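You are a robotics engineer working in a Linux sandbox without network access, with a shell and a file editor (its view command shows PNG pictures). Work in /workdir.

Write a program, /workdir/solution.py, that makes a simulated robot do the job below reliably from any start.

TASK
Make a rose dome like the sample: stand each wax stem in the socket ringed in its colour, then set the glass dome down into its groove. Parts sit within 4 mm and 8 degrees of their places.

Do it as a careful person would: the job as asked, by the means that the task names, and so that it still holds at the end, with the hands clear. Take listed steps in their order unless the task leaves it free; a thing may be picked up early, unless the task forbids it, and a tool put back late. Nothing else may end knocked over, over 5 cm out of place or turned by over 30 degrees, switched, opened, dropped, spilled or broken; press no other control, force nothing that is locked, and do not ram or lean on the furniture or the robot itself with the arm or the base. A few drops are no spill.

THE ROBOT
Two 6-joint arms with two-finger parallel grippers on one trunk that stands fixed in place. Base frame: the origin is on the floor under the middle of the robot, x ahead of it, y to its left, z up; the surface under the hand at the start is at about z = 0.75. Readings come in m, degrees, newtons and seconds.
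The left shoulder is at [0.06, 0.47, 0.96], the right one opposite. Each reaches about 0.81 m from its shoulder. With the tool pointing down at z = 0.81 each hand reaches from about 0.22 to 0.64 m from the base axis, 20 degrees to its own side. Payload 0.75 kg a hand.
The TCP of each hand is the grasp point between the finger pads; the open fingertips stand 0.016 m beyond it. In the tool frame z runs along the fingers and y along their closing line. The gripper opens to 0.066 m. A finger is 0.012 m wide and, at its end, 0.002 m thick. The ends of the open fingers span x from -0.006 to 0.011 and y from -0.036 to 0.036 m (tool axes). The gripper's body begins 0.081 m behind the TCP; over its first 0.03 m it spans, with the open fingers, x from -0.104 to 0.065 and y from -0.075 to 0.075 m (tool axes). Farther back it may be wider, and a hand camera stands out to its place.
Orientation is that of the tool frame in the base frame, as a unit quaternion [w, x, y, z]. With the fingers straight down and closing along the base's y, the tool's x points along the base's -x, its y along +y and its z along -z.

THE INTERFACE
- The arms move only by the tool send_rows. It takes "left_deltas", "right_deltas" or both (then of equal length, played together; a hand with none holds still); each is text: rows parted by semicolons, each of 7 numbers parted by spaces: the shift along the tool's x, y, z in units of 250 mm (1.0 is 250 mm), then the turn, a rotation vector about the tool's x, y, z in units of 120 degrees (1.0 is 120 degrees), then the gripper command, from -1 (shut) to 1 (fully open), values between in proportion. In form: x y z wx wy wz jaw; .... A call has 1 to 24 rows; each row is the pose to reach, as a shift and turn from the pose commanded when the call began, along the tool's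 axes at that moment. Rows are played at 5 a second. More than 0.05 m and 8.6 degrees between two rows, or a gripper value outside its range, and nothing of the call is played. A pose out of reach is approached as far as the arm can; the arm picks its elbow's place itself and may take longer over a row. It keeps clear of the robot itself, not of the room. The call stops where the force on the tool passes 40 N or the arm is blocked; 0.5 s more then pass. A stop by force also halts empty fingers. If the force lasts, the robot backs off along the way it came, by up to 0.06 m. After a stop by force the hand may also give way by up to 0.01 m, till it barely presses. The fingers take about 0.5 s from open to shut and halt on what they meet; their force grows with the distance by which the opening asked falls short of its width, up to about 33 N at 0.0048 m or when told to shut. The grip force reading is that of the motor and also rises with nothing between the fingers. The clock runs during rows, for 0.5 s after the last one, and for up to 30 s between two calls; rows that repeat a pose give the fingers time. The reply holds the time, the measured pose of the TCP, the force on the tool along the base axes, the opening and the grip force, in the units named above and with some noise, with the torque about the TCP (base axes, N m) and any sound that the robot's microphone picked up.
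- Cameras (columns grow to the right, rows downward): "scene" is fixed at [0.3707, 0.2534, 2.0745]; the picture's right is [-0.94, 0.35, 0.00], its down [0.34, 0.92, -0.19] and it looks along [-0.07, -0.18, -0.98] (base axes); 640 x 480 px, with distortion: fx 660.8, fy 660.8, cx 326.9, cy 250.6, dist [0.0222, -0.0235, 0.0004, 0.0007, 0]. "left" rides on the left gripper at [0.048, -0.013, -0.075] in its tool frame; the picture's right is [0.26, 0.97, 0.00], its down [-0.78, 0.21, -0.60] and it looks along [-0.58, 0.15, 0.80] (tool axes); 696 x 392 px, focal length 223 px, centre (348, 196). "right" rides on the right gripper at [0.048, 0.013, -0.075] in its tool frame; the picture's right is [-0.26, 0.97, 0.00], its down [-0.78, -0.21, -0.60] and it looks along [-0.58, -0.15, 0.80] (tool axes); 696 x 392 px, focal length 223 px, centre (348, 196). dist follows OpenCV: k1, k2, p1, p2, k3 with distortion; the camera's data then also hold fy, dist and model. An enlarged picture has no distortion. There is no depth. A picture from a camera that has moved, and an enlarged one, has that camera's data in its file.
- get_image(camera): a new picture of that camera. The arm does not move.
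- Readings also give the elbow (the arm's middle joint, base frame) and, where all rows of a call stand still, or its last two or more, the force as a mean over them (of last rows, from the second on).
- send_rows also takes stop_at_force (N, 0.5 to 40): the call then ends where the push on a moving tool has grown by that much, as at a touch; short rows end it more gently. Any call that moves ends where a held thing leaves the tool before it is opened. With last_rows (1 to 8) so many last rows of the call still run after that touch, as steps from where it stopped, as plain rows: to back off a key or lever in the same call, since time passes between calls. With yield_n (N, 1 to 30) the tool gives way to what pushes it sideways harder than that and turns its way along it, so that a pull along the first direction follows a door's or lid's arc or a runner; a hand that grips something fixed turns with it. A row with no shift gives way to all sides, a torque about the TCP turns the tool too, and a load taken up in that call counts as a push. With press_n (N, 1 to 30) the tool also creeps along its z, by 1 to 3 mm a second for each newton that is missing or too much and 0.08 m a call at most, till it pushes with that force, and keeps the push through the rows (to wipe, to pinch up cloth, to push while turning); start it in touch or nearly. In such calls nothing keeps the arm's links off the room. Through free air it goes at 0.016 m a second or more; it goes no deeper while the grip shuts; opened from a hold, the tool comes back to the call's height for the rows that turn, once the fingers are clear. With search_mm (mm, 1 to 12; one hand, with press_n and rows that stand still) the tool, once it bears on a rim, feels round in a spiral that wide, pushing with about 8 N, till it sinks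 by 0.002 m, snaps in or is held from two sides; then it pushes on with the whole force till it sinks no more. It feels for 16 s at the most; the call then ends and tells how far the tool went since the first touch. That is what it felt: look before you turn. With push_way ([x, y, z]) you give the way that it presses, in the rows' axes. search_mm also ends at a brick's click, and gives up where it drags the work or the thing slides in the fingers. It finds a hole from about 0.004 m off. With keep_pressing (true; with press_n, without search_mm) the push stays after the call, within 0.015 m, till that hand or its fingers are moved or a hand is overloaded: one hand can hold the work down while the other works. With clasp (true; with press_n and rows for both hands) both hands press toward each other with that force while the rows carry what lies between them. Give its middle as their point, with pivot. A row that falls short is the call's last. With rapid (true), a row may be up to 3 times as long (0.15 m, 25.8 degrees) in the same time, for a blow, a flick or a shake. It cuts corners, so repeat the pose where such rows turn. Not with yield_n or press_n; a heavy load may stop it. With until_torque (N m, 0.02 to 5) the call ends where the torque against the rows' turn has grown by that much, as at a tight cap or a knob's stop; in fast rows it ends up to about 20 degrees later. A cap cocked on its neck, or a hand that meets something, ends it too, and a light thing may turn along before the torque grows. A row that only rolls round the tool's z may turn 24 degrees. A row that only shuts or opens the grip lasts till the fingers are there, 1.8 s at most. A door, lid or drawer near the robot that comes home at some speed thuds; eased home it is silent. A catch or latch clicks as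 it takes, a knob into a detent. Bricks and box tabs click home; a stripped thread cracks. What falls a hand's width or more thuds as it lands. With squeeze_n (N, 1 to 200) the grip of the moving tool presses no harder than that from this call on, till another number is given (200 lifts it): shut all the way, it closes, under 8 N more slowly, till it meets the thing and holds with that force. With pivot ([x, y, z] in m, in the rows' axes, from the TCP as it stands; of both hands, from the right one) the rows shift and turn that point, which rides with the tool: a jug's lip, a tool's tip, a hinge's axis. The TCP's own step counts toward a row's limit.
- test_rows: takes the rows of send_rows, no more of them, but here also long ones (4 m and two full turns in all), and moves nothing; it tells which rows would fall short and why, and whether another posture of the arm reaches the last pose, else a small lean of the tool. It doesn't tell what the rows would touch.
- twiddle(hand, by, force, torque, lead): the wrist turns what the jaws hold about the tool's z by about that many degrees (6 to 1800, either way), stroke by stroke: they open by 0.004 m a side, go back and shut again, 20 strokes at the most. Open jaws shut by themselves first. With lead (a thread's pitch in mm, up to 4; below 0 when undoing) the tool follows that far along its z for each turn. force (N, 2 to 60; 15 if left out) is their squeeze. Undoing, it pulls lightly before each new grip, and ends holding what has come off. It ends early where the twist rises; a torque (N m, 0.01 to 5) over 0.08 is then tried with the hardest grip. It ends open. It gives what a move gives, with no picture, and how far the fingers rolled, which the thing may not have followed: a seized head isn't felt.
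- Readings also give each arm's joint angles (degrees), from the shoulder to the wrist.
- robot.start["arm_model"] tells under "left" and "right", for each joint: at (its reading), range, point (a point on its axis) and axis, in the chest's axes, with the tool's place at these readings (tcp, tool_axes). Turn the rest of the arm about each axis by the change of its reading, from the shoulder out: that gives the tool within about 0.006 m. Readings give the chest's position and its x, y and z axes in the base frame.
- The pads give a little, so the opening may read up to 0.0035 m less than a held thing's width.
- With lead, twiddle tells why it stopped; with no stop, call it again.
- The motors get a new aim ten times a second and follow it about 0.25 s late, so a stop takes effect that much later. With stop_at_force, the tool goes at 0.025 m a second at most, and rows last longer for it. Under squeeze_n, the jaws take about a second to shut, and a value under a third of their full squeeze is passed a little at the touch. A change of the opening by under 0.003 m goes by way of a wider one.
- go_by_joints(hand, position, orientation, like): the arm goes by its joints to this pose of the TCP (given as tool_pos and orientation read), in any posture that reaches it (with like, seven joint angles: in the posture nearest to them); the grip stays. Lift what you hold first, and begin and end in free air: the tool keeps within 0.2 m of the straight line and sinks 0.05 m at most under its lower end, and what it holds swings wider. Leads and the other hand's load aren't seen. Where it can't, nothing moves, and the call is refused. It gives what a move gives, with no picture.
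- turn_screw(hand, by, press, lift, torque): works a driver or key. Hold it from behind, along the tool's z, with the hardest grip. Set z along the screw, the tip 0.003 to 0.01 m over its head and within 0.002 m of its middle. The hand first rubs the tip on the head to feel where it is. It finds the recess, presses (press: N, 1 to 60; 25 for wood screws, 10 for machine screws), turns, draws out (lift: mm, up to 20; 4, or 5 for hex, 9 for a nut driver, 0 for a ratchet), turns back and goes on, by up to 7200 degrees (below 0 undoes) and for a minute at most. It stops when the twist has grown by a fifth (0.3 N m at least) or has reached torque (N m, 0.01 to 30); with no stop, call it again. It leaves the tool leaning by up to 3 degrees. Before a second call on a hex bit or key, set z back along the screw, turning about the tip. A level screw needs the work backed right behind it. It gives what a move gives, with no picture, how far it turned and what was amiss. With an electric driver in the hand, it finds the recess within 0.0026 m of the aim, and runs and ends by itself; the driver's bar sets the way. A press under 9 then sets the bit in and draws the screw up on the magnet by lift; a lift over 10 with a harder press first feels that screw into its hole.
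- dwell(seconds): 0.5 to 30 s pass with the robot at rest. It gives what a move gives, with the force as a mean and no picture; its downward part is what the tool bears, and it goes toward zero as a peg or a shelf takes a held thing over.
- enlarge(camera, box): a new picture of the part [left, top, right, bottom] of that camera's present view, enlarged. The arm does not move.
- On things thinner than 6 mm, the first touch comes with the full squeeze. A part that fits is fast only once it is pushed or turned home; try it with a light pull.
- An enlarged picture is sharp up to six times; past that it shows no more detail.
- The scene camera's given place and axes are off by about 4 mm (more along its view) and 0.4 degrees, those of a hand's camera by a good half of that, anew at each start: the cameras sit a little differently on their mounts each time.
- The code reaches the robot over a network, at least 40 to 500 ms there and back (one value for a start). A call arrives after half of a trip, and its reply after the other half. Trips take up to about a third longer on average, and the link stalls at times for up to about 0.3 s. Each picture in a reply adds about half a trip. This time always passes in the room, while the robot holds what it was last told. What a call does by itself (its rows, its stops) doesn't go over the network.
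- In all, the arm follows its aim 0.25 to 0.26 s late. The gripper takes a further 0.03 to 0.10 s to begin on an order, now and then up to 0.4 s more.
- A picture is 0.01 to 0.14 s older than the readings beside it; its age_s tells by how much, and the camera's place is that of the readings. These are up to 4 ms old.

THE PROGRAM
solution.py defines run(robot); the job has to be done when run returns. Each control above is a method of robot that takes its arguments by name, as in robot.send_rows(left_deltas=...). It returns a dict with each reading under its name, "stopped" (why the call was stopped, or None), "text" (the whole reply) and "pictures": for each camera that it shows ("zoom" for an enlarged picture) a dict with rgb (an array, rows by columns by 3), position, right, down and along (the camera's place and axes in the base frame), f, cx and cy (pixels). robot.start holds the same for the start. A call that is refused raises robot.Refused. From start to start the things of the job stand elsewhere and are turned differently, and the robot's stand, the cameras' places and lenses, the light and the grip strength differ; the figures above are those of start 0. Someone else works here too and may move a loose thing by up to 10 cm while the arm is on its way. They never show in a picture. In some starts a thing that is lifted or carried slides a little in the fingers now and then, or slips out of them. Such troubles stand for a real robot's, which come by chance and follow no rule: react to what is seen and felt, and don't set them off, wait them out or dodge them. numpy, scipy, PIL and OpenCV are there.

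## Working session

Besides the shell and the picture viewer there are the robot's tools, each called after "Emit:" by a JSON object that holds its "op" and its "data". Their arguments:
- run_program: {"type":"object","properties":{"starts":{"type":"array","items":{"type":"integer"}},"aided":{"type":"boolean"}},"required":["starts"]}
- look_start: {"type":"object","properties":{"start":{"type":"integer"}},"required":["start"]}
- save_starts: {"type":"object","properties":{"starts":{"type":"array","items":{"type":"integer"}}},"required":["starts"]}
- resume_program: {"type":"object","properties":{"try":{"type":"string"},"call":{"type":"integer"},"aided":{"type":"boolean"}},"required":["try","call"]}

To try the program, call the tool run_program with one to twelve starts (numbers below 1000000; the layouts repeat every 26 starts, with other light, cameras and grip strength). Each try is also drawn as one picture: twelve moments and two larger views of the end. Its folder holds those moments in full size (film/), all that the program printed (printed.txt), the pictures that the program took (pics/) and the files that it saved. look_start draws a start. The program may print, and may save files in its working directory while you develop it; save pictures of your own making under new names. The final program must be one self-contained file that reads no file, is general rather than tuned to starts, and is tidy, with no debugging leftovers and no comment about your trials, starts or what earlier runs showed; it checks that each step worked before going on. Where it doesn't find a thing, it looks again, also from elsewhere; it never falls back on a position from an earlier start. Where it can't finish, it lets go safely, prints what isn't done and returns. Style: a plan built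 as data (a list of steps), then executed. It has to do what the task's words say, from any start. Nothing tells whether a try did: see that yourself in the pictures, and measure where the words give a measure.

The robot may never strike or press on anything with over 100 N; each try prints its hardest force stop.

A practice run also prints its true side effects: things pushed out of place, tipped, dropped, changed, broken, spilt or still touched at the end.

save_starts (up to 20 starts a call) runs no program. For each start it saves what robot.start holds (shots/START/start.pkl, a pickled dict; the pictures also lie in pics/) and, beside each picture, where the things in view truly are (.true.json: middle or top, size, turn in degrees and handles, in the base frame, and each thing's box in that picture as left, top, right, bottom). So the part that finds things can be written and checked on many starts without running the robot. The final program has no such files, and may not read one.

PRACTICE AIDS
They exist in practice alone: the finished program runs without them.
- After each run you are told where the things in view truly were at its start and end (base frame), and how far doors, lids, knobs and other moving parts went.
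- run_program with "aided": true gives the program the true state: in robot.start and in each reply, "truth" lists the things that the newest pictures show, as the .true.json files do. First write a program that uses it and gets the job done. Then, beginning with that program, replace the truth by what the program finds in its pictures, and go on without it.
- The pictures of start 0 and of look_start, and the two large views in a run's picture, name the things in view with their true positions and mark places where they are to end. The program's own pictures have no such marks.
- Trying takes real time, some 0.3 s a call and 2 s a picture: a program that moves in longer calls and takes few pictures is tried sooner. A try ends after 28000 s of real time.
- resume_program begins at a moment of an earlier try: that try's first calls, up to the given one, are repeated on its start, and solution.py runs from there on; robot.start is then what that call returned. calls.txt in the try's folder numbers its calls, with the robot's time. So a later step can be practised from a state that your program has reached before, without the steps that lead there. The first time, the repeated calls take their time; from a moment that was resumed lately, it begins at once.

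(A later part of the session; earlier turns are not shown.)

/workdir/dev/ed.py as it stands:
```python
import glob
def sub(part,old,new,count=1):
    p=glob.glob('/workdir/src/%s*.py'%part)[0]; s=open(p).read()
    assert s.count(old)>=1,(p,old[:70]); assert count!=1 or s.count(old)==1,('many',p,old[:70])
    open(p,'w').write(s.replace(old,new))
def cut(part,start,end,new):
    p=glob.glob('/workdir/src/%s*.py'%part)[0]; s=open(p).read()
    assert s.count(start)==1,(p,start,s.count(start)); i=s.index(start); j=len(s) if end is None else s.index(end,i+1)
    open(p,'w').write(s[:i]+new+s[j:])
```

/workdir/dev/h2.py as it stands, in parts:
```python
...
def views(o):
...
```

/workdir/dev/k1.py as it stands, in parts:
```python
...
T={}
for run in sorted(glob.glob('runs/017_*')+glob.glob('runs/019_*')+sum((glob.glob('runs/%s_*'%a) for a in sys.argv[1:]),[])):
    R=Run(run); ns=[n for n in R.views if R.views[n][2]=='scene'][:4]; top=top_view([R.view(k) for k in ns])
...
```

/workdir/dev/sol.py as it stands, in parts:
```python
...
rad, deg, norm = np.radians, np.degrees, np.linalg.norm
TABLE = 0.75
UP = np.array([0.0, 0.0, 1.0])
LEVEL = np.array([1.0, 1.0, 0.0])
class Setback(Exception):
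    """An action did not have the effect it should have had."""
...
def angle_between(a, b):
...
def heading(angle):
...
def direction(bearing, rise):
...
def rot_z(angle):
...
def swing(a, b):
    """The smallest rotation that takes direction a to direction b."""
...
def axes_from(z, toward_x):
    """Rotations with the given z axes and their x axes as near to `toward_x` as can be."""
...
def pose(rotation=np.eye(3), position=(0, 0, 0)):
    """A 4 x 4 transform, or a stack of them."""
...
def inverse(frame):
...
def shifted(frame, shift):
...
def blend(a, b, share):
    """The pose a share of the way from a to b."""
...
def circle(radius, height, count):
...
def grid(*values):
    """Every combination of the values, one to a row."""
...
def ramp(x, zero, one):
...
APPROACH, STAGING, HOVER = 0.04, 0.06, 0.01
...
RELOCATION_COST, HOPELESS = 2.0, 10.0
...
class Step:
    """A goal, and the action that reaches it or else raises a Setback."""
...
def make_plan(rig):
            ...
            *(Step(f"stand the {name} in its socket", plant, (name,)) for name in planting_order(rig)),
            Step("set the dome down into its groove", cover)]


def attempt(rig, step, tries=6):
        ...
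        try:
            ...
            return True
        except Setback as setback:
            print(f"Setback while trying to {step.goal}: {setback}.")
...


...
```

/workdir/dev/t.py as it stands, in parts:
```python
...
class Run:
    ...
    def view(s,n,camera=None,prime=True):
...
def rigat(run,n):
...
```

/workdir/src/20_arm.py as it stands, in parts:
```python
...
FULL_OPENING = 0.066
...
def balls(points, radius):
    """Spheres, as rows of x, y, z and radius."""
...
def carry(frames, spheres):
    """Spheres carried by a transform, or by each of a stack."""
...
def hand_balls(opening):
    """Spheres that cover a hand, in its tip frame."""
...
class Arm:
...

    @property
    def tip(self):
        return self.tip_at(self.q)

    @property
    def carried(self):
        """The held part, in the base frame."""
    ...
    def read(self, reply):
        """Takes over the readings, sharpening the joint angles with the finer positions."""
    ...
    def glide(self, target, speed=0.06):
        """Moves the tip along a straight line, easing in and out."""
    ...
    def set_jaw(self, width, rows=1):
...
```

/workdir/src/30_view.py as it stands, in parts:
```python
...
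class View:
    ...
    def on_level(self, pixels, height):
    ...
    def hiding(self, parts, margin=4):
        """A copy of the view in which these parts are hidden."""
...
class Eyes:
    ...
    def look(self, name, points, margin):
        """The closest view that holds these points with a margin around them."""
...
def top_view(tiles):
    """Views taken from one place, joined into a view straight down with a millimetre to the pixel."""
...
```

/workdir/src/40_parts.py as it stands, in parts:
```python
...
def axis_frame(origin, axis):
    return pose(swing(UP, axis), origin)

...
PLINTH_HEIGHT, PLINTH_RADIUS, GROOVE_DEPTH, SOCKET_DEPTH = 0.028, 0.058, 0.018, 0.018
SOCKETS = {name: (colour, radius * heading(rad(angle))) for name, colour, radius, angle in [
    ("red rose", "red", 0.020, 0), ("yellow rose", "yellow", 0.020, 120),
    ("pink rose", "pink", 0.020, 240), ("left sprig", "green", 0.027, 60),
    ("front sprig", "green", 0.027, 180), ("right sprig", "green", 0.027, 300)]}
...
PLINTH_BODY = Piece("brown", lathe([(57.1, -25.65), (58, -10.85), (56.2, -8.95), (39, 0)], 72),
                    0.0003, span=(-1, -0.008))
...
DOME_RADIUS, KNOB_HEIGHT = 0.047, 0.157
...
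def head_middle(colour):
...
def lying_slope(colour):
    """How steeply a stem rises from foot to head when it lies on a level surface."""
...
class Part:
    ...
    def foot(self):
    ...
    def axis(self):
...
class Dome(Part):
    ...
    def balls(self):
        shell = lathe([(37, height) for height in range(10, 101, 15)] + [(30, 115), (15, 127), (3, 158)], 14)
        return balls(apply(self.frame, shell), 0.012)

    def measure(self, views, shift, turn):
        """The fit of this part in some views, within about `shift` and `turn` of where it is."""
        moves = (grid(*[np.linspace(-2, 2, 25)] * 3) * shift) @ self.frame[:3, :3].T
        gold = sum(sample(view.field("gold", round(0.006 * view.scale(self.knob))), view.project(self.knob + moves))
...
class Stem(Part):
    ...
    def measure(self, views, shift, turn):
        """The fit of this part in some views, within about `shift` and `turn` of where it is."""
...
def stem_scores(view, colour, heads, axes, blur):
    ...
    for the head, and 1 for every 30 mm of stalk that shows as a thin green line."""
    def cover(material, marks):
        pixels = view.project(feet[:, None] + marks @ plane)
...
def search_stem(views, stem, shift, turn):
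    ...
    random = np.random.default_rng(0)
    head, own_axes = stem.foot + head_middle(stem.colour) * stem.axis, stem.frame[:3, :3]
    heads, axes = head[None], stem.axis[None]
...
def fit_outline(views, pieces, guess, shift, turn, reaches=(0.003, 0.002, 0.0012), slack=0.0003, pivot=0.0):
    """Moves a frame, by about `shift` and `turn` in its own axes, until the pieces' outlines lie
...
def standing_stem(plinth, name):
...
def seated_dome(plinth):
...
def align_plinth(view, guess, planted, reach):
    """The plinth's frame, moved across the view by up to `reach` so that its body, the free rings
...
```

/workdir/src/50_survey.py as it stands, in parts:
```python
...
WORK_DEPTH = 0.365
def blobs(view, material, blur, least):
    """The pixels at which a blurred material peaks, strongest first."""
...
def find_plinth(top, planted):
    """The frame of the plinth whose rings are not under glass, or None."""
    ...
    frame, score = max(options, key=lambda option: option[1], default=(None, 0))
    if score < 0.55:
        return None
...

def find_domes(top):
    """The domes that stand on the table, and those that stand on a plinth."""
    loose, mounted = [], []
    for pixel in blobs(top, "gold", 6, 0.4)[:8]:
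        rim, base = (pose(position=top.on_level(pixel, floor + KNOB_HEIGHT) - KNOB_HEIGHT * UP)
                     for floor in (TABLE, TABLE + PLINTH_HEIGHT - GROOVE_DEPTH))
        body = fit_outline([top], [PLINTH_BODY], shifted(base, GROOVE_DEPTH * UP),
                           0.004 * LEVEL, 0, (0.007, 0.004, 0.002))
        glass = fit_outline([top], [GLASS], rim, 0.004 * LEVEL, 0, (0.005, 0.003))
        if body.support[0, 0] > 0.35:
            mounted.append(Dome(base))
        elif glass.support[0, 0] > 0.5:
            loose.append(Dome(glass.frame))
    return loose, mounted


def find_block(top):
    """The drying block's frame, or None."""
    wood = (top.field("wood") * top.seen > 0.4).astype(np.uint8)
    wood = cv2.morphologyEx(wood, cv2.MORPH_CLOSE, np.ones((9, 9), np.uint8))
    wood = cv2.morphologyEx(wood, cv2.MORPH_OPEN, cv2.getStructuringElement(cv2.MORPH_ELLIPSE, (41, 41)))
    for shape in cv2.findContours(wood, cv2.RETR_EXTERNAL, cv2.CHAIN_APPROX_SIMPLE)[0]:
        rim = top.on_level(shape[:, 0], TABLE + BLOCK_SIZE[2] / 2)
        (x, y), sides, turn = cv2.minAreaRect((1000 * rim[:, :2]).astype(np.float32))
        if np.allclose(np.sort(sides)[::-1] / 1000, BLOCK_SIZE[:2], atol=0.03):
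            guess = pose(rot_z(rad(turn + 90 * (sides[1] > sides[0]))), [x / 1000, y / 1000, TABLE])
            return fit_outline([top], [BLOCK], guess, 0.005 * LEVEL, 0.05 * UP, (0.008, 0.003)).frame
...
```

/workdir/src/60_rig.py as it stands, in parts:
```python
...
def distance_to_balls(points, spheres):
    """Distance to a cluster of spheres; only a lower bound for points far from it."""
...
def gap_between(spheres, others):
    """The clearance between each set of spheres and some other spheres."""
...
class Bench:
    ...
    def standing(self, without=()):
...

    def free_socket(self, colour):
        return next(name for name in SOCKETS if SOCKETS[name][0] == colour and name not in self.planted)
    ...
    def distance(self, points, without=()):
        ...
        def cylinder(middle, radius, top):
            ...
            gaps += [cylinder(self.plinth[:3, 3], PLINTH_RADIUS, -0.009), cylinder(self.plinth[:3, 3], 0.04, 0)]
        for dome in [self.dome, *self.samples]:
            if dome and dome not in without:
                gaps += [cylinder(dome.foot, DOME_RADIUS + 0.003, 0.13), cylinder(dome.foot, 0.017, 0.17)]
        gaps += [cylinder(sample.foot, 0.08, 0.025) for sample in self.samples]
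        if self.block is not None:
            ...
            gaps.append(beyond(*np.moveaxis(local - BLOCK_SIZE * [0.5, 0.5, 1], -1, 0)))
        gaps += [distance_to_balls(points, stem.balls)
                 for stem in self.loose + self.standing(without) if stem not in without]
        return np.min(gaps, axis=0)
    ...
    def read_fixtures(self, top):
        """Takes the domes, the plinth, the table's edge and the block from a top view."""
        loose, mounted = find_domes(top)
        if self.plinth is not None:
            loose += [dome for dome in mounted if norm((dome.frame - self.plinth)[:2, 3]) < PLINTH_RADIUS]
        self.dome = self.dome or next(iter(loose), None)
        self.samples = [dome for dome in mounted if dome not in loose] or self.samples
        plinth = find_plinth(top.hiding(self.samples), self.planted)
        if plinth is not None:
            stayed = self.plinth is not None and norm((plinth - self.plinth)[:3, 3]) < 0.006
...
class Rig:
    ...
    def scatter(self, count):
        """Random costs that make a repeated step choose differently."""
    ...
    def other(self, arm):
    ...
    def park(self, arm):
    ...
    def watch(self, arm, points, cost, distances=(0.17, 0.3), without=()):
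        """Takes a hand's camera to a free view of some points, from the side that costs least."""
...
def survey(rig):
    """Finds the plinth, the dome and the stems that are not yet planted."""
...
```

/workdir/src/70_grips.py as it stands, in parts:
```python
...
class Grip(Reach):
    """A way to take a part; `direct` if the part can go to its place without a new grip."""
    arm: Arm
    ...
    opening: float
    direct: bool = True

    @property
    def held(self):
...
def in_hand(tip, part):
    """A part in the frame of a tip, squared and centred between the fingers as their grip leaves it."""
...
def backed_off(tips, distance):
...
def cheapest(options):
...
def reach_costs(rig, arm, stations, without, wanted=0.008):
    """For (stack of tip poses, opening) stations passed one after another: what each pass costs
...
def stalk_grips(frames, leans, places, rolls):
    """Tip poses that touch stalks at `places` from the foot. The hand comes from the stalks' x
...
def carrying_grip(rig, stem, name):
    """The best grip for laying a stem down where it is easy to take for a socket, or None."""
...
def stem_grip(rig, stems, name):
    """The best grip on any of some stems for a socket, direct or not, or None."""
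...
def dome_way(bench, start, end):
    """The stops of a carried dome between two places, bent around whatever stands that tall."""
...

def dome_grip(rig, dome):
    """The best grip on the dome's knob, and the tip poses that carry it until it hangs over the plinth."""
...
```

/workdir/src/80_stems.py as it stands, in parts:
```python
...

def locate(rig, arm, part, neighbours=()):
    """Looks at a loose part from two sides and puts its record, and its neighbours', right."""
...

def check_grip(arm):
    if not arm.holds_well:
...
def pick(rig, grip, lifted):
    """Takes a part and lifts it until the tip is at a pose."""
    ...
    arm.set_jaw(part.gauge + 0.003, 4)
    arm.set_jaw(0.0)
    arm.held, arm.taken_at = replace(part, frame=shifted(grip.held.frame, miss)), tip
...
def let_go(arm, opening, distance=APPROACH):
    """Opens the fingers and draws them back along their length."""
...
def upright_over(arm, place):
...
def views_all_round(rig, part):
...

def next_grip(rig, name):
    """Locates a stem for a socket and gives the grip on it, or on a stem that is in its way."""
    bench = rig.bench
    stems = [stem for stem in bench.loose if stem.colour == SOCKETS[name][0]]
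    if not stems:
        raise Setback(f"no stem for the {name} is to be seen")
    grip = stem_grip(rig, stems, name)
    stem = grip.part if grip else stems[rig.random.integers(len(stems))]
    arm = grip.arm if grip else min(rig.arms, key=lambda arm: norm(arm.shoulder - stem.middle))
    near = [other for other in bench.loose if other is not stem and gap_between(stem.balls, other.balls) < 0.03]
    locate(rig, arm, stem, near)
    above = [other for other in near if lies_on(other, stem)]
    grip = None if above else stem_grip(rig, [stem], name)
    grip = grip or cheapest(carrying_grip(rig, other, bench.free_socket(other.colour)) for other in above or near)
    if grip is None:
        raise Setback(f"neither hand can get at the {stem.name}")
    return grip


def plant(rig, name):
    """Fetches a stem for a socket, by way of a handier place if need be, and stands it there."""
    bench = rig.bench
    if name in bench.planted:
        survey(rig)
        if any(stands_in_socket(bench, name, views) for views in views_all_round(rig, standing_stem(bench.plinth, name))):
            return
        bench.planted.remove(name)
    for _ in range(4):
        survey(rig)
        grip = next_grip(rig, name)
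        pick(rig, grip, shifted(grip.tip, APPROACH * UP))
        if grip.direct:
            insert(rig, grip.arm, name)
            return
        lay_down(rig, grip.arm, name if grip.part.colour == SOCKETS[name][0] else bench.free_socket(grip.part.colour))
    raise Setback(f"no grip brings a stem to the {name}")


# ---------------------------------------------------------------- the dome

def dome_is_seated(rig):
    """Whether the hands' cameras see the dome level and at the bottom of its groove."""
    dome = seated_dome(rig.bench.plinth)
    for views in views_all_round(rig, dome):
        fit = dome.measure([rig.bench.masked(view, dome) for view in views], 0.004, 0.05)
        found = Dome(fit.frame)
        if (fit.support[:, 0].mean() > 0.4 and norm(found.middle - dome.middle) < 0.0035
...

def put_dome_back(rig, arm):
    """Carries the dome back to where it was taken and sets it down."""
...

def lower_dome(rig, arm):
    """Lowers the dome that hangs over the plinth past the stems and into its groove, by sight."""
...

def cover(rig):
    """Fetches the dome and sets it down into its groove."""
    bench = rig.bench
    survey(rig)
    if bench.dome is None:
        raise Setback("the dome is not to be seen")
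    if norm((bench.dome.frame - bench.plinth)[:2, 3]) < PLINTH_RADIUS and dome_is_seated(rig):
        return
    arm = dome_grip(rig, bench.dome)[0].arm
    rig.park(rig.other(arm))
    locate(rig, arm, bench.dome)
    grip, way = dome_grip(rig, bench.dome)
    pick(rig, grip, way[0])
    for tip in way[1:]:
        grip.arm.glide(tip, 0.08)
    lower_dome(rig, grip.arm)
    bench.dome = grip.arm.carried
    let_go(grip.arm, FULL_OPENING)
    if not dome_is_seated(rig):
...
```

View /workdir/dev/m.png

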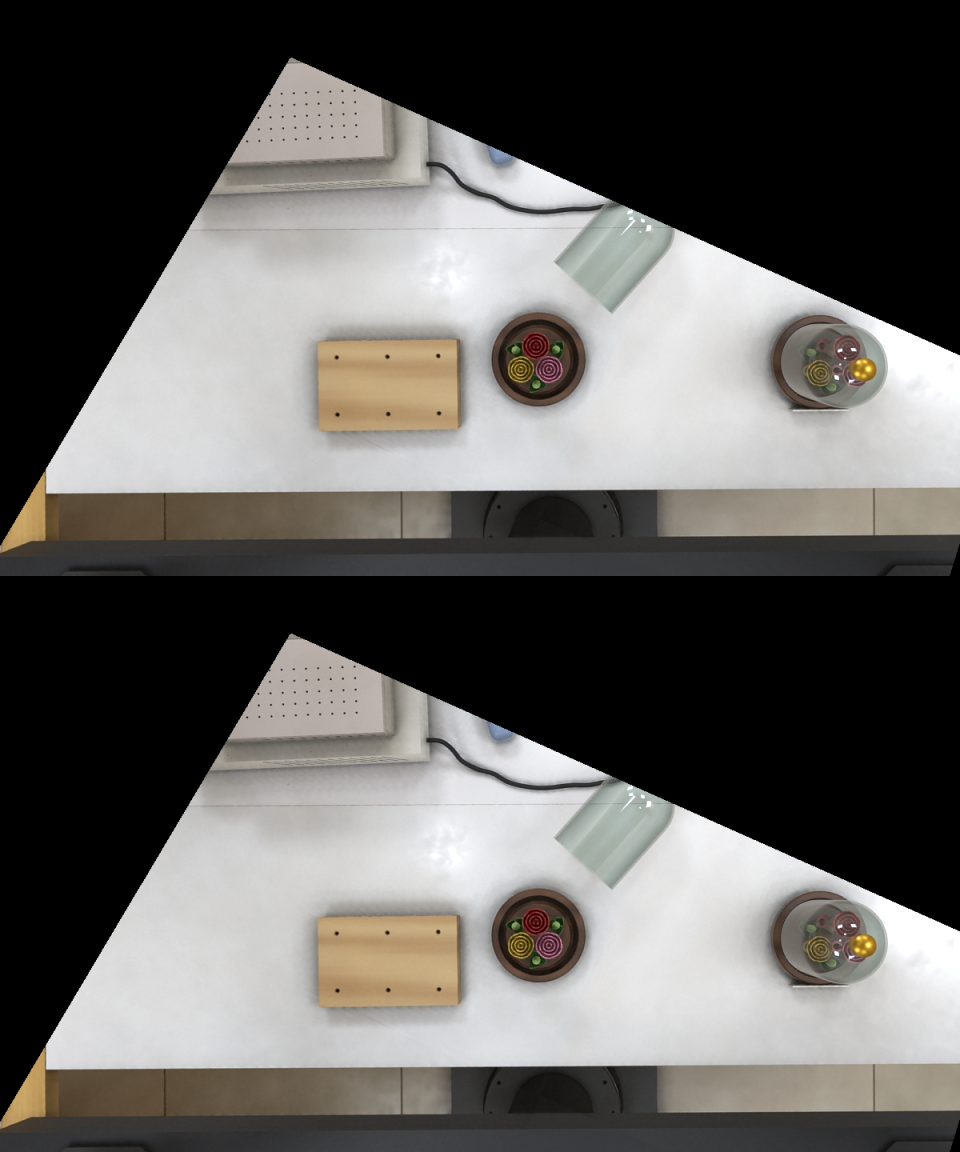

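```bash
cd /workdir; cat > /tmp/x.py <<'EOF'
exec(open('/workdir/dev/t.py').read())
np.set_printoptions(precision=2)
for run in sorted(glob.glob('runs/019_*')):
    R=Run(run); ns=[n for n in R.views if R.views[n][2]=='scene'][-4:]; top=top_view([R.view(k) for k in ns]); rig=rigat(run,ns[-1]+30); b=rig.bench
    out=[]
    for pl in b.plinth,shifted(b.samples[0].frame,GROOVE_DEPTH*UP):
        d=seated_dome(pl); f=fit_outline([top],d.pieces,d.frame,0.002*LEVEL,0,(0.003,0.002))
        sc=max(align_plinth(top,pose(rot_z(t),pl[:3,3]),b.planted if pl is b.plinth else set(SOCKETS),.003)[1] for t in rad(np.arange(-30,30,6)))
        out.append('%.2f %s'%(sc,f.support[0]))
    lo,mo=find_domes(top)
    print(run,len(b.planted),out,[(d.foot[:2]*1000,fit_outline([top],d.pieces,d.frame,0.002*LEVEL,0,(0.003,0.002)).support[0]) for d in lo],len(mo))
EOF
python3 /tmp/x.py
```

```text
runs/019_start28 6 ['1.14 [0.14 0.  ]', '0.54 [0.51 0.88]'] [(array([461.23, -85.4 ]), array([0.98, 1.  ]))] 1
runs/019_start29 6 ['1.17 [0.27 0.06]', '0.48 [0.59 0.83]'] [(array([ 327.87, -169.35]), array([0.97, 1.  ]))] 1
runs/019_start30 6 ['1.11 [0.17 0.09]', '0.46 [0.66 0.83]'] [(array([ 435.47, -169.62]), array([0.87, 0.82]))] 1
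runs/019_start31 1 ['1.27 [0.21 0.  ]', '0.48 [0.57 0.85]'] [(array([ 400.07, -143.12]), array([0.99, 1.  ]))] 1
runs/019_start33 6 ['1.13 [0.14 0.19]', '0.39 [0.6  0.83]'] [(array([ 352.64, -202.6 ]), array([0.9 , 0.88]))] 1
runs/019_start34 4 ['1.10 [0.11 0.  ]', '0.50 [0.48 0.85]'] [(array([567.91, -84.09]), array([0.86, 0.85]))] 1
runs/019_start35 6 ['1.26 [0.24 0.  ]', '0.53 [0.51 0.84]'] [(array([ 508.46, -209.24]), array([0.96, 0.9 ]))] 1
runs/019_start37 6 ['1.12 [0.29 0.03]', '0.58 [0.57 0.86]'] [(array([ 627.42, -128.36]), array([0.98, 1.  ]))] 1
runs/019_start42 4 ['1.10 [0.22 0.  ]', '0.37 [0.66 0.84]'] [(array([ 328.63, -216.58]), array([0.89, 0.82]))] 1
runs/019_start43 6 ['1.32 [0.18 0.27]', '0.46 [0.48 0.91]'] [] 2
runs/019_start47 4 ['1.10 [0.21 0.  ]', '0.48 [0.46 0.84]'] [(array([ 341.37, -224.58]), array([0.94, 0.97]))] 1
runs/019_start50 6 ['0.40 [0.51 1.  ]', '0.48 [0.58 0.85]'] [] 2
```

```bash
cd /workdir; cat > /tmp/e.py <<'EOF'
exec(open('/workdir/dev/ed.py').read())
sub('50','if score < 0.55:','if score < 0.7:')
cut('50','def find_domes','def find_block','''def find_domes(top):
    """The domes that stand or lie on the table, and those that stand on a plinth."""
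    def dome_at(pixel, knob_height, axis=UP):
        guess = axis_frame(top.on_level(pixel, TABLE + knob_height) - KNOB_HEIGHT * axis, axis)
        return fit_outline([top], Dome.pieces, guess, 0.004 * (1 - abs(guess[2, :3])), 0.1 * abs(guess[2, :3]),
                           (0.007, 0.004, 0.002), pivot=KNOB_HEIGHT)

    loose, mounted, strays = [], [], []
    for pixel in blobs(top, "gold", 6, 0.4)[:8]:
        raised, plain = (dome_at(pixel, KNOB_HEIGHT + floor) for floor in (PLINTH_HEIGHT - GROOVE_DEPTH, 0))
        base = fit_outline([top], [PLINTH_BODY], shifted(raised.frame, GROOVE_DEPTH * UP),
                           0.004 * LEVEL, 0, (0.007, 0.004, 0.002))
        if base.support[0, 0] > 0.35:
            mounted += [Dome(raised.frame)] * bool(raised.support.mean() > 0.45)
        elif plain.support.min() > 0.55:
            loose.append(Dome(plain.frame))
        else:
            strays.append(pixel)
    if strays and not loose:
        fit = max((dome_at(pixel, DOME_RADIUS, axis) for pixel in strays for axis in circle(1, 0, 36)),
                  key=lambda fit: fit.strength)
        loose += [Dome(fit.frame)] * bool(fit.support.min() > 0.55)
    return loose, mounted


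''')
sub('40','''    return pose(swing(UP, axis), origin)''','''    """A frame with its z along an axis and its y level."""
    return pose(axes_from(axis, UP + [1e-6, 0, 0]), origin)''')
cut('60','        loose, mounted = find_domes(top)','        if plinth is not None:','''        loose, mounted = find_domes(top)
        ours = [dome for dome in mounted if self.plinth is not None and self.is_on_plinth(dome)]
        self.samples = [dome for dome in mounted if dome not in ours] or self.samples
        plinth = find_plinth(top.hiding(self.samples), self.planted)
        self.dome = self.dome or next(iter(loose + ours * (plinth is None)), None)
''')
sub('60','''    def free_socket(''','''    def is_on_plinth(self, dome):
        return not dome.is_lying and norm((dome.frame - self.plinth)[:2, 3]) < PLINTH_RADIUS

    def free_socket(''')
cut('60','        for dome in [self.dome, *self.samples]:','        gaps += [cylinder(sample','')
sub('60','''        gaps += [distance_to_balls(points, stem.balls)
                 for stem in self.loose + self.standing(without) if stem not in without]''','''        gaps += [distance_to_balls(points, part.balls)
                 for part in [self.dome, *self.samples, *self.loose, *self.standing(without)]
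                 if part and part not in without]''')
cut('40','        shell = lathe','    def measure(self, views, shift, turn):\n        """The fit of this part in some views, within about `shift` and `turn` of where it is."""\n        moves','''        heights, radii = [*np.linspace(0.018, 0.094, 5), KNOB_HEIGHT], [0.051] * 5 + [0.016]
        return balls(self.foot + np.outer(heights, self.axis), radii)

    @property
    def hanging(self):
        """The dome as it would hang from where its knob is."""
        return Dome(pose(position=self.knob - KNOB_HEIGHT * UP))

''')
sub('40','''    @property
    def ends(self):''','''    @property
    def is_lying(self):
        return self.axis[2] < 0.9

    @property
    def ends(self):''')
sub('70','''    """A way to take a part; `direct` if the part can go to its place without a new grip."""''','''    """A way to take a part; `direct` if the part can go to its place without a new grip. The
    fingers come with an `opening` and are then told to go to `closing`."""''')
sub('70','''    direct: bool = True
''','''    closing: float = 0.0
    direct: bool = True
''')
cut('70','def dome_grip',None,'''def dome_grip(rig, place):
    """The best grip on the dome's knob for setting it down at a place, and the tip poses that carry it
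    until it hangs over there. A lying dome is held lightly and across its axis, so that it swings upright."""
    dome = rig.bench.dome
    bearings = rad(np.arange(0, 360, 180 if dome.is_lying else 15)) + dome.is_lying * np.arctan2(*dome.axis[1::-1])
    tilt, bearing, turn = grid(rad([-5, -15, -25, -35, -45, -55, -65, 5, 15, 30, 45, 60]), bearings,
                               rad([0, -20, 20, -45, 45])).T

    def tips(foot, share):
        frames = pose(axes_from(UP, heading(bearing + share * turn)), foot)
        return backed_off(stalk_grips(frames, tilt, np.full(len(tilt), KNOB_HEIGHT), 0 * tilt), -0.011)

    take = tips(dome.hanging.foot, 0)
    stops = list(map(tips, dome_way(rig.bench, dome.hanging.foot, place), (0, 0.5, 1)))
    stations = [(station, FULL_OPENING) for station in (backed_off(take, STAGING), take, *stops, tips(place, 1))]
    on_glass = gap_between(carry(take, hand_balls(dome.gauge)), dome.balls[:-1]) < -0.002
    closing, options = dome.is_lying * (dome.gauge - 0.001), []
    for arm in rig.arms:
        costs, q = reach_costs(rig, arm, stations, [dome], 0.03)
        costs += (0.5 * (abs(tilt) - 0.4) ** 2 + 0.5 * (tilt > 0) + 0.3 * abs(turn) + HOPELESS * on_glass
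                  + rig.scatter(len(costs)))
        k = np.argmin(costs)
        options.append((Grip(costs[k], take[k], q[k], arm, dome, FULL_OPENING, closing), [stop[k] for stop in stops]))
    grip, way = min(options, key=lambda option: option[0].cost)
    if grip.cost > HOPELESS:
        raise Setback("neither hand can carry the dome")
    return grip, way


def spare_place(rig):
    """A place for the dome that is clear of the stems and handy to the plinth."""
    bench = rig.bench
    places = grid(bench.edge + np.arange(0.08, WORK_DEPTH - 0.07, 0.02), np.arange(-0.4, 0.41, 0.02), [TABLE])
    room = bench.room(balls(places[:, None] + 0.01 * UP, DOME_RADIUS), [bench.dome], table=False)
    costs = (4 * ramp(room, 0.06, 0) ** 2 + norm(places - bench.dome.middle, axis=1) + rig.scatter(len(places))
             + 2 * abs(places[:, 0] - bench.plinth[0, 3])
             + sum(ramp(norm(places - stem.middle, axis=1), 0.2, 0.08) for stem in bench.loose))
    return places[np.argmin(costs)]
''')
cut('80','def locate','def check_grip','''def refit(part, views):
    """Puts the record of a loose part right from some views; tells whether they show it."""
    turn = 0.35 if isinstance(part, Stem) else 0.01 + 0.05 * part.is_lying
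    guesses = [part]
    if isinstance(part, Stem):
        axes = direction(rad(np.arange(0, 360, 45.0)), np.full(8, lying_slope(part.colour)))
        guesses += [replace(part, frame=axis_frame(part.head - head_middle(part.colour) * axis, axis)) for axis in axes]
    for guess in guesses:
        fit = guess.measure(views, 0.014, turn)
        if min(fit.support[:, 0].min(), fit.support[:, 1].max()) > (0.35 if guess is part else 0.55):
            part.frame = fit.frame
            return True
    return False


def locate(rig, arm, part, neighbours=()):
    """Looks at a loose part from two sides and puts its record, and its neighbours', right."""
    along, slant = (part.axis, rad(35)) if part.is_lying else (np.zeros(3), rad(45))
    views = {thing: [] for thing in (part, *neighbours)}

    def cost(sides):
        return (2 * abs(angle_between(sides, UP) - slant) + 2 * abs(sides @ along)
                + sum(5 * ramp(angle_between(sides, view.origin - part.middle), rad(55), 0) for view in views[part]))

    for _ in range(2):
        rig.watch(arm, part.ends + 0.005 * UP, cost, (0.17, 0.3) if isinstance(part, Stem) else (0.23, 0.34), [part])
        for thing in views:
            views[thing].append(rig.eyes.look(arm.name, np.vstack(thing.solids), 0.035))
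    if not refit(part, views[part]):
        raise Setback(f"the {part.name} is not where it was seen")
    for neighbour in neighbours:
        refit(neighbour, views[neighbour])


''')
sub('40','''    @property
    def pieces(self):''','''    @property
    def head(self):
        return self.foot + head_middle(self.colour) * self.axis

    @property
    def pieces(self):''')
sub('40','head, own_axes = stem.foot + head_middle(stem.colour) * stem.axis,','head, own_axes = stem.head,')
sub('80','arm.set_jaw(0.0)','arm.set_jaw(grip.closing)')
cut('80','def next_grip','def plant(','''def next_grip(rig, name):
    """Locates a stem for a socket and gives the grip on it, or on a stem that is in its way; None if
    the dome is in the way. Of like stems, the one farthest from the plinth is left for last."""
    bench = rig.bench
    stems = sorted((stem for stem in bench.loose if stem.colour == SOCKETS[name][0]),
                   key=lambda stem: norm(stem.foot - bench.plinth[:3, 3]))
    if not stems:
        raise Setback(f"no stem for the {name} is to be seen")
    grip = stem_grip(rig, stems if rig.setbacks > 2 else stems[:-1] or stems, name)
    stem = grip.part if grip else stems[0]
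    arm = grip.arm if grip else min(rig.arms, key=lambda arm: norm(arm.shoulder - stem.middle))
    near = [other for other in bench.loose if other is not stem and gap_between(stem.balls, other.balls) < 0.03]
    locate(rig, arm, stem, near)
    above = [other for other in near if lies_on(other, stem)]
    grip = None if above else stem_grip(rig, [stem], name)
    grip = grip or cheapest(carrying_grip(rig, other, bench.free_socket(other.colour)) for other in above or near)
    if grip is None and not (bench.dome and gap_between(stem.balls, bench.dome.balls) < 0.1):
        raise Setback(f"neither hand can get at the {stem.name}")
    return grip


def unconfirmed(rig, names):
    """Those of some sockets whose stems do not show in them from any side."""
    plinth = rig.bench.plinth
    for views in views_all_round(rig, seated_dome(plinth) if len(names) > 1 else standing_stem(plinth, *names)):
        names = [name for name in names
                 if not any(stands_in_socket(rig.bench, name, some) for some in (views, views[-1:]))]
        if not names:
            break
    return names


''')
sub('80','''        if any(stands_in_socket(bench, name, views) for views in views_all_round(rig, standing_stem(bench.plinth, name))):''','''        if not unconfirmed(rig, [name]):''')
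sub('80','''        grip = next_grip(rig, name)
''','''        grip = next_grip(rig, name)
        if grip is None:
            set_dome_aside(rig)
            continue
''')
sub('80','''    raise Setback(f"no grip brings a stem to the {name}")
''','''    raise Setback(f"no grip brings a stem to the {name}")


def check_stems(rig):
    """Makes sure that no stem has been disturbed since it was planted."""
    survey(rig)
    doubtful = unconfirmed(rig, sorted(rig.bench.planted))
    for name in SOCKETS:
        if name in doubtful or name not in rig.bench.planted:
            plant(rig, name)
''')
cut('80','def put_dome_back','def lower_dome','''def fetch_dome(rig, place):
    """Takes the dome and carries it until it hangs over a place; gives the arm that holds it."""
    arm = dome_grip(rig, place)[0].arm
    rig.park(rig.other(arm))
    locate(rig, arm, rig.bench.dome)
    grip, way = dome_grip(rig, place)
    pick(rig, grip, way[0])
    if grip.part.is_lying:
        grip.arm.held = in_hand(grip.tip, grip.part.hanging)
    for tip in way[1:]:
        grip.arm.glide(tip, 0.08)
    return grip.arm


def set_dome_down(rig, arm):
    """Stands the carried dome on the table below it."""
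    arm.glide(upright_over(arm, arm.carried.knob * LEVEL + (TABLE - 0.001) * UP), 0.03)
    rig.bench.dome = arm.carried
    let_go(arm, FULL_OPENING)


def set_dome_aside(rig):
    set_dome_down(rig, fetch_dome(rig, spare_place(rig)))


def put_dome_back(rig, arm):
    """Carries the dome back to where it was taken and sets it down."""
    home = arm.taken_at @ arm.held.frame
    for stop, share in zip(dome_way(rig.bench, arm.carried.foot, home[:3, 3]), (0, 0.5, 1)):
        arm.glide(pose(blend(arm.carried.frame, home, share)[:3, :3], stop) @ inverse(arm.held.frame))
    set_dome_down(rig, arm)


''')
cut('80','def cover',None,'''def cover(rig):
    """Fetches the dome and sets it down into its groove."""
    bench = rig.bench
    survey(rig)
    if bench.dome and bench.dome.is_lying:
        set_dome_aside(rig)
        survey(rig)
    if bench.dome is None or bench.dome.is_lying:
        raise Setback("the dome is not to be seen standing")
    if bench.is_on_plinth(bench.dome) and dome_is_seated(rig):
        return
    arm = fetch_dome(rig, seated_dome(bench.plinth).foot)
    lower_dome(rig, arm)
    bench.dome = arm.carried
    let_go(arm, FULL_OPENING)
    if not dome_is_seated(rig):
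        raise Setback("the dome does not sit in its groove")
''')
sub('90','''            Step("set the dome down into''','''            Step("check that all stems stand", check_stems),
            Step("set the dome down into''')
sub('90','''        except Setback as setback:''','''        except (Setback, ValueError, IndexError, cv2.error) as setback:''')
EOF
python3 /tmp/e.py; cat > /tmp/x.py <<'EOF'
exec(open('/workdir/dev/t.py').read())
import time
np.set_printoptions(precision=1)
for run in sorted(glob.glob('runs/019_*')+glob.glob('runs/017_*')):
  R=Run(run); A=[n for n in R.views if R.views[n][2]=='scene']; out=[]
  for ns in A[:4],A[-4:]:
    top=top_view([R.view(k) for k in ns]); t=time.time()
    lo,mo=find_domes(top); out.append(([(d.foot*1000,d.axis) for d in lo],len(mo),round(time.time()-t,1)))
  print(run,str(out).replace('array',''))
EOF
python3 /tmp/x.py
```

```text
runs/017_start0 [([(([ 484.3, -180. ,  750. ]), ([0., 0., 1.]))], 1, 0.4), ([(([ 484.3, -180. ,  750. ]), ([0., 0., 1.]))], 1, 0.4)]
runs/017_start1 [([(([ 499.5, -228.9,  750. ]), ([0., 0., 1.]))], 1, 0.4), ([(([ 499.5, -228.9,  750. ]), ([0., 0., 1.]))], 1, 0.5)]
runs/017_start12 [([(([ 508.7, -138.1,  750. ]), ([0., 0., 1.]))], 1, 0.5), ([(([ 428.7, -157.6,  750. ]), ([0., 0., 1.]))], 1, 0.4)]
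runs/017_start13 [([(([ 513.1, -236.8,  750. ]), ([0., 0., 1.]))], 1, 0.4), ([], 2, 0.4)]
runs/017_start14 [([(([ 447.6, -189.6,  750. ]), ([0., 0., 1.]))], 1, 0.4), ([(([ 447.6, -189.7,  750. ]), ([0., 0., 1.]))], 1, 0.4)]
runs/017_start18 [([(([ 367.7, -219.5,  750. ]), ([0., 0., 1.]))], 1, 0.4), ([(([ 367.6, -219.6,  750. ]), ([0., 0., 1.]))], 1, 0.4)]
runs/017_start22 [([(([ 483.3, -174.3,  750. ]), ([0., 0., 1.]))], 1, 0.5), ([(([ 483.3, -174.2,  750. ]), ([0., 0., 1.]))], 1, 0.5)]
runs/017_start6 [([(([ 370.7, -183.8,  750. ]), ([0., 0., 1.]))], 1, 0.4), ([(([ 370.8, -183.7,  750. ]), ([0., 0., 1.]))], 1, 0.4)]
runs/019_start28 [([(([465.7, -83.3, 750. ]), ([0., 0., 1.]))], 1, 0.4), ([(([461. , -85.4, 750. ]), ([0., 0., 1.]))], 1, 0.4)]
runs/019_start29 [([(([ 350.7, -222.7,  750. ]), ([0., 0., 1.]))], 1, 0.4), ([], 1, 1.8)]
runs/019_start30 [([(([ 428.9, -172.9,  750. ]), ([0., 0., 1.]))], 1, 0.4), ([(([ 435.7, -169.6,  750. ]), ([0., 0., 1.]))], 1, 0.4)]
runs/019_start31 [([(([ 400.1, -143.1,  750. ]), ([0., 0., 1.]))], 1, 0.4), ([(([ 400.1, -143.2,  750. ]), ([0., 0., 1.]))], 1, 0.4)]
runs/019_start33 [([(([ 369.3, -196.8,  750. ]), ([0., 0., 1.]))], 1, 0.4), ([], 1, 1.4)]
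runs/019_start34 [([(([ 535.1, -174.6,  750. ]), ([0., 0., 1.]))], 1, 0.3), ([], 1, 1.5)]
runs/019_start35 [([(([ 511.7, -202.7,  750. ]), ([0., 0., 1.]))], 1, 0.5), ([], 1, 1.6)]
runs/019_start37 [([(([ 620.2, -137.7,  750. ]), ([0., 0., 1.]))], 1, 0.4), ([(([ 627.5, -128.4,  750. ]), ([0., 0., 1.]))], 1, 0.5)]
runs/019_start42 [([(([ 328.7, -216.3,  750. ]), ([0., 0., 1.]))], 1, 0.4), ([], 1, 1.7)]
runs/019_start43 [([], 1, 1.6), ([], 1, 0.3)]
runs/019_start47 [([(([ 341.2, -224.5,  750. ]), ([0., 0., 1.]))], 1, 0.5), ([(([ 341.2, -224.5,  750. ]), ([0., 0., 1.]))], 1, 0.4)]
runs/019_start50 [([(([ 526.7, -135.9,  750. ]), ([0., 0., 1.]))], 1, 0.4), ([], 2, 0.4)]
```

```bash
cd /workdir; ls; ls src dev; wc -l src/*; cat /tmp/x.py
```

```text
dev
pics
runs
shots
solution.py
src
start0
dev:
a1.py
a2.py
a3.py
a3b.py
a4.py
a5.py
a6.py
a7.py
a8.py
a9.py
b1.py
b2.py
b3.py
base0.py
build.py
c1.py
c2.py
c3.py
c4.py
c5.py
cal.pkl
cal2.pkl
cal_data.py
cal_data2.py
cal_model.py
d1.py
ed.py
f1.py
f2.py
f3.py
f4.py
f5.py
f6.py
fake.py
g1.py
h1.py
h2.py
h3.py
h4.py
hook.py
ins.py
k1.py
k2.py
k3.py
k4.py
m.png
m1.png
mont.py
moves.py
ov0.png
ov1.png
ov2.png
overview.py
sets.pkl
sol.py
t.py
v.py
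vv.py
x_cal.py
x_fric.py
x_one.py
x_ref.py
x_settle.py
x_stop.py
x_survey.py

src:
10_geometry.py
20_arm.py
30_view.py
40_parts.py
50_survey.py
60_rig.py
70_grips.py
80_stems.py
90_plan.py
   123 src/10_geometry.py
   304 src/20_arm.py
   239 src/30_view.py
   306 src/40_parts.py
   113 src/50_survey.py
   330 src/60_rig.py
   282 src/70_grips.py
   369 src/80_stems.py
    76 src/90_plan.py
  2142 total
exec(open('/workdir/dev/t.py').read())
import time
np.set_printoptions(precision=1)
for run in sorted(glob.glob('runs/019_*')+glob.glob('runs/017_*')):
  R=Run(run); A=[n for n in R.views if R.views[n][2]=='scene']; out=[]
  for ns in A[:4],A[-4:]:
    top=top_view([R.view(k) for k in ns]); t=time.time()
    lo,mo=find_domes(top); out.append(([(d.foot*1000,d.axis) for d in lo],len(mo),round(time.time()-t,1)))
  print(run,str(out).replace('array',''))
```

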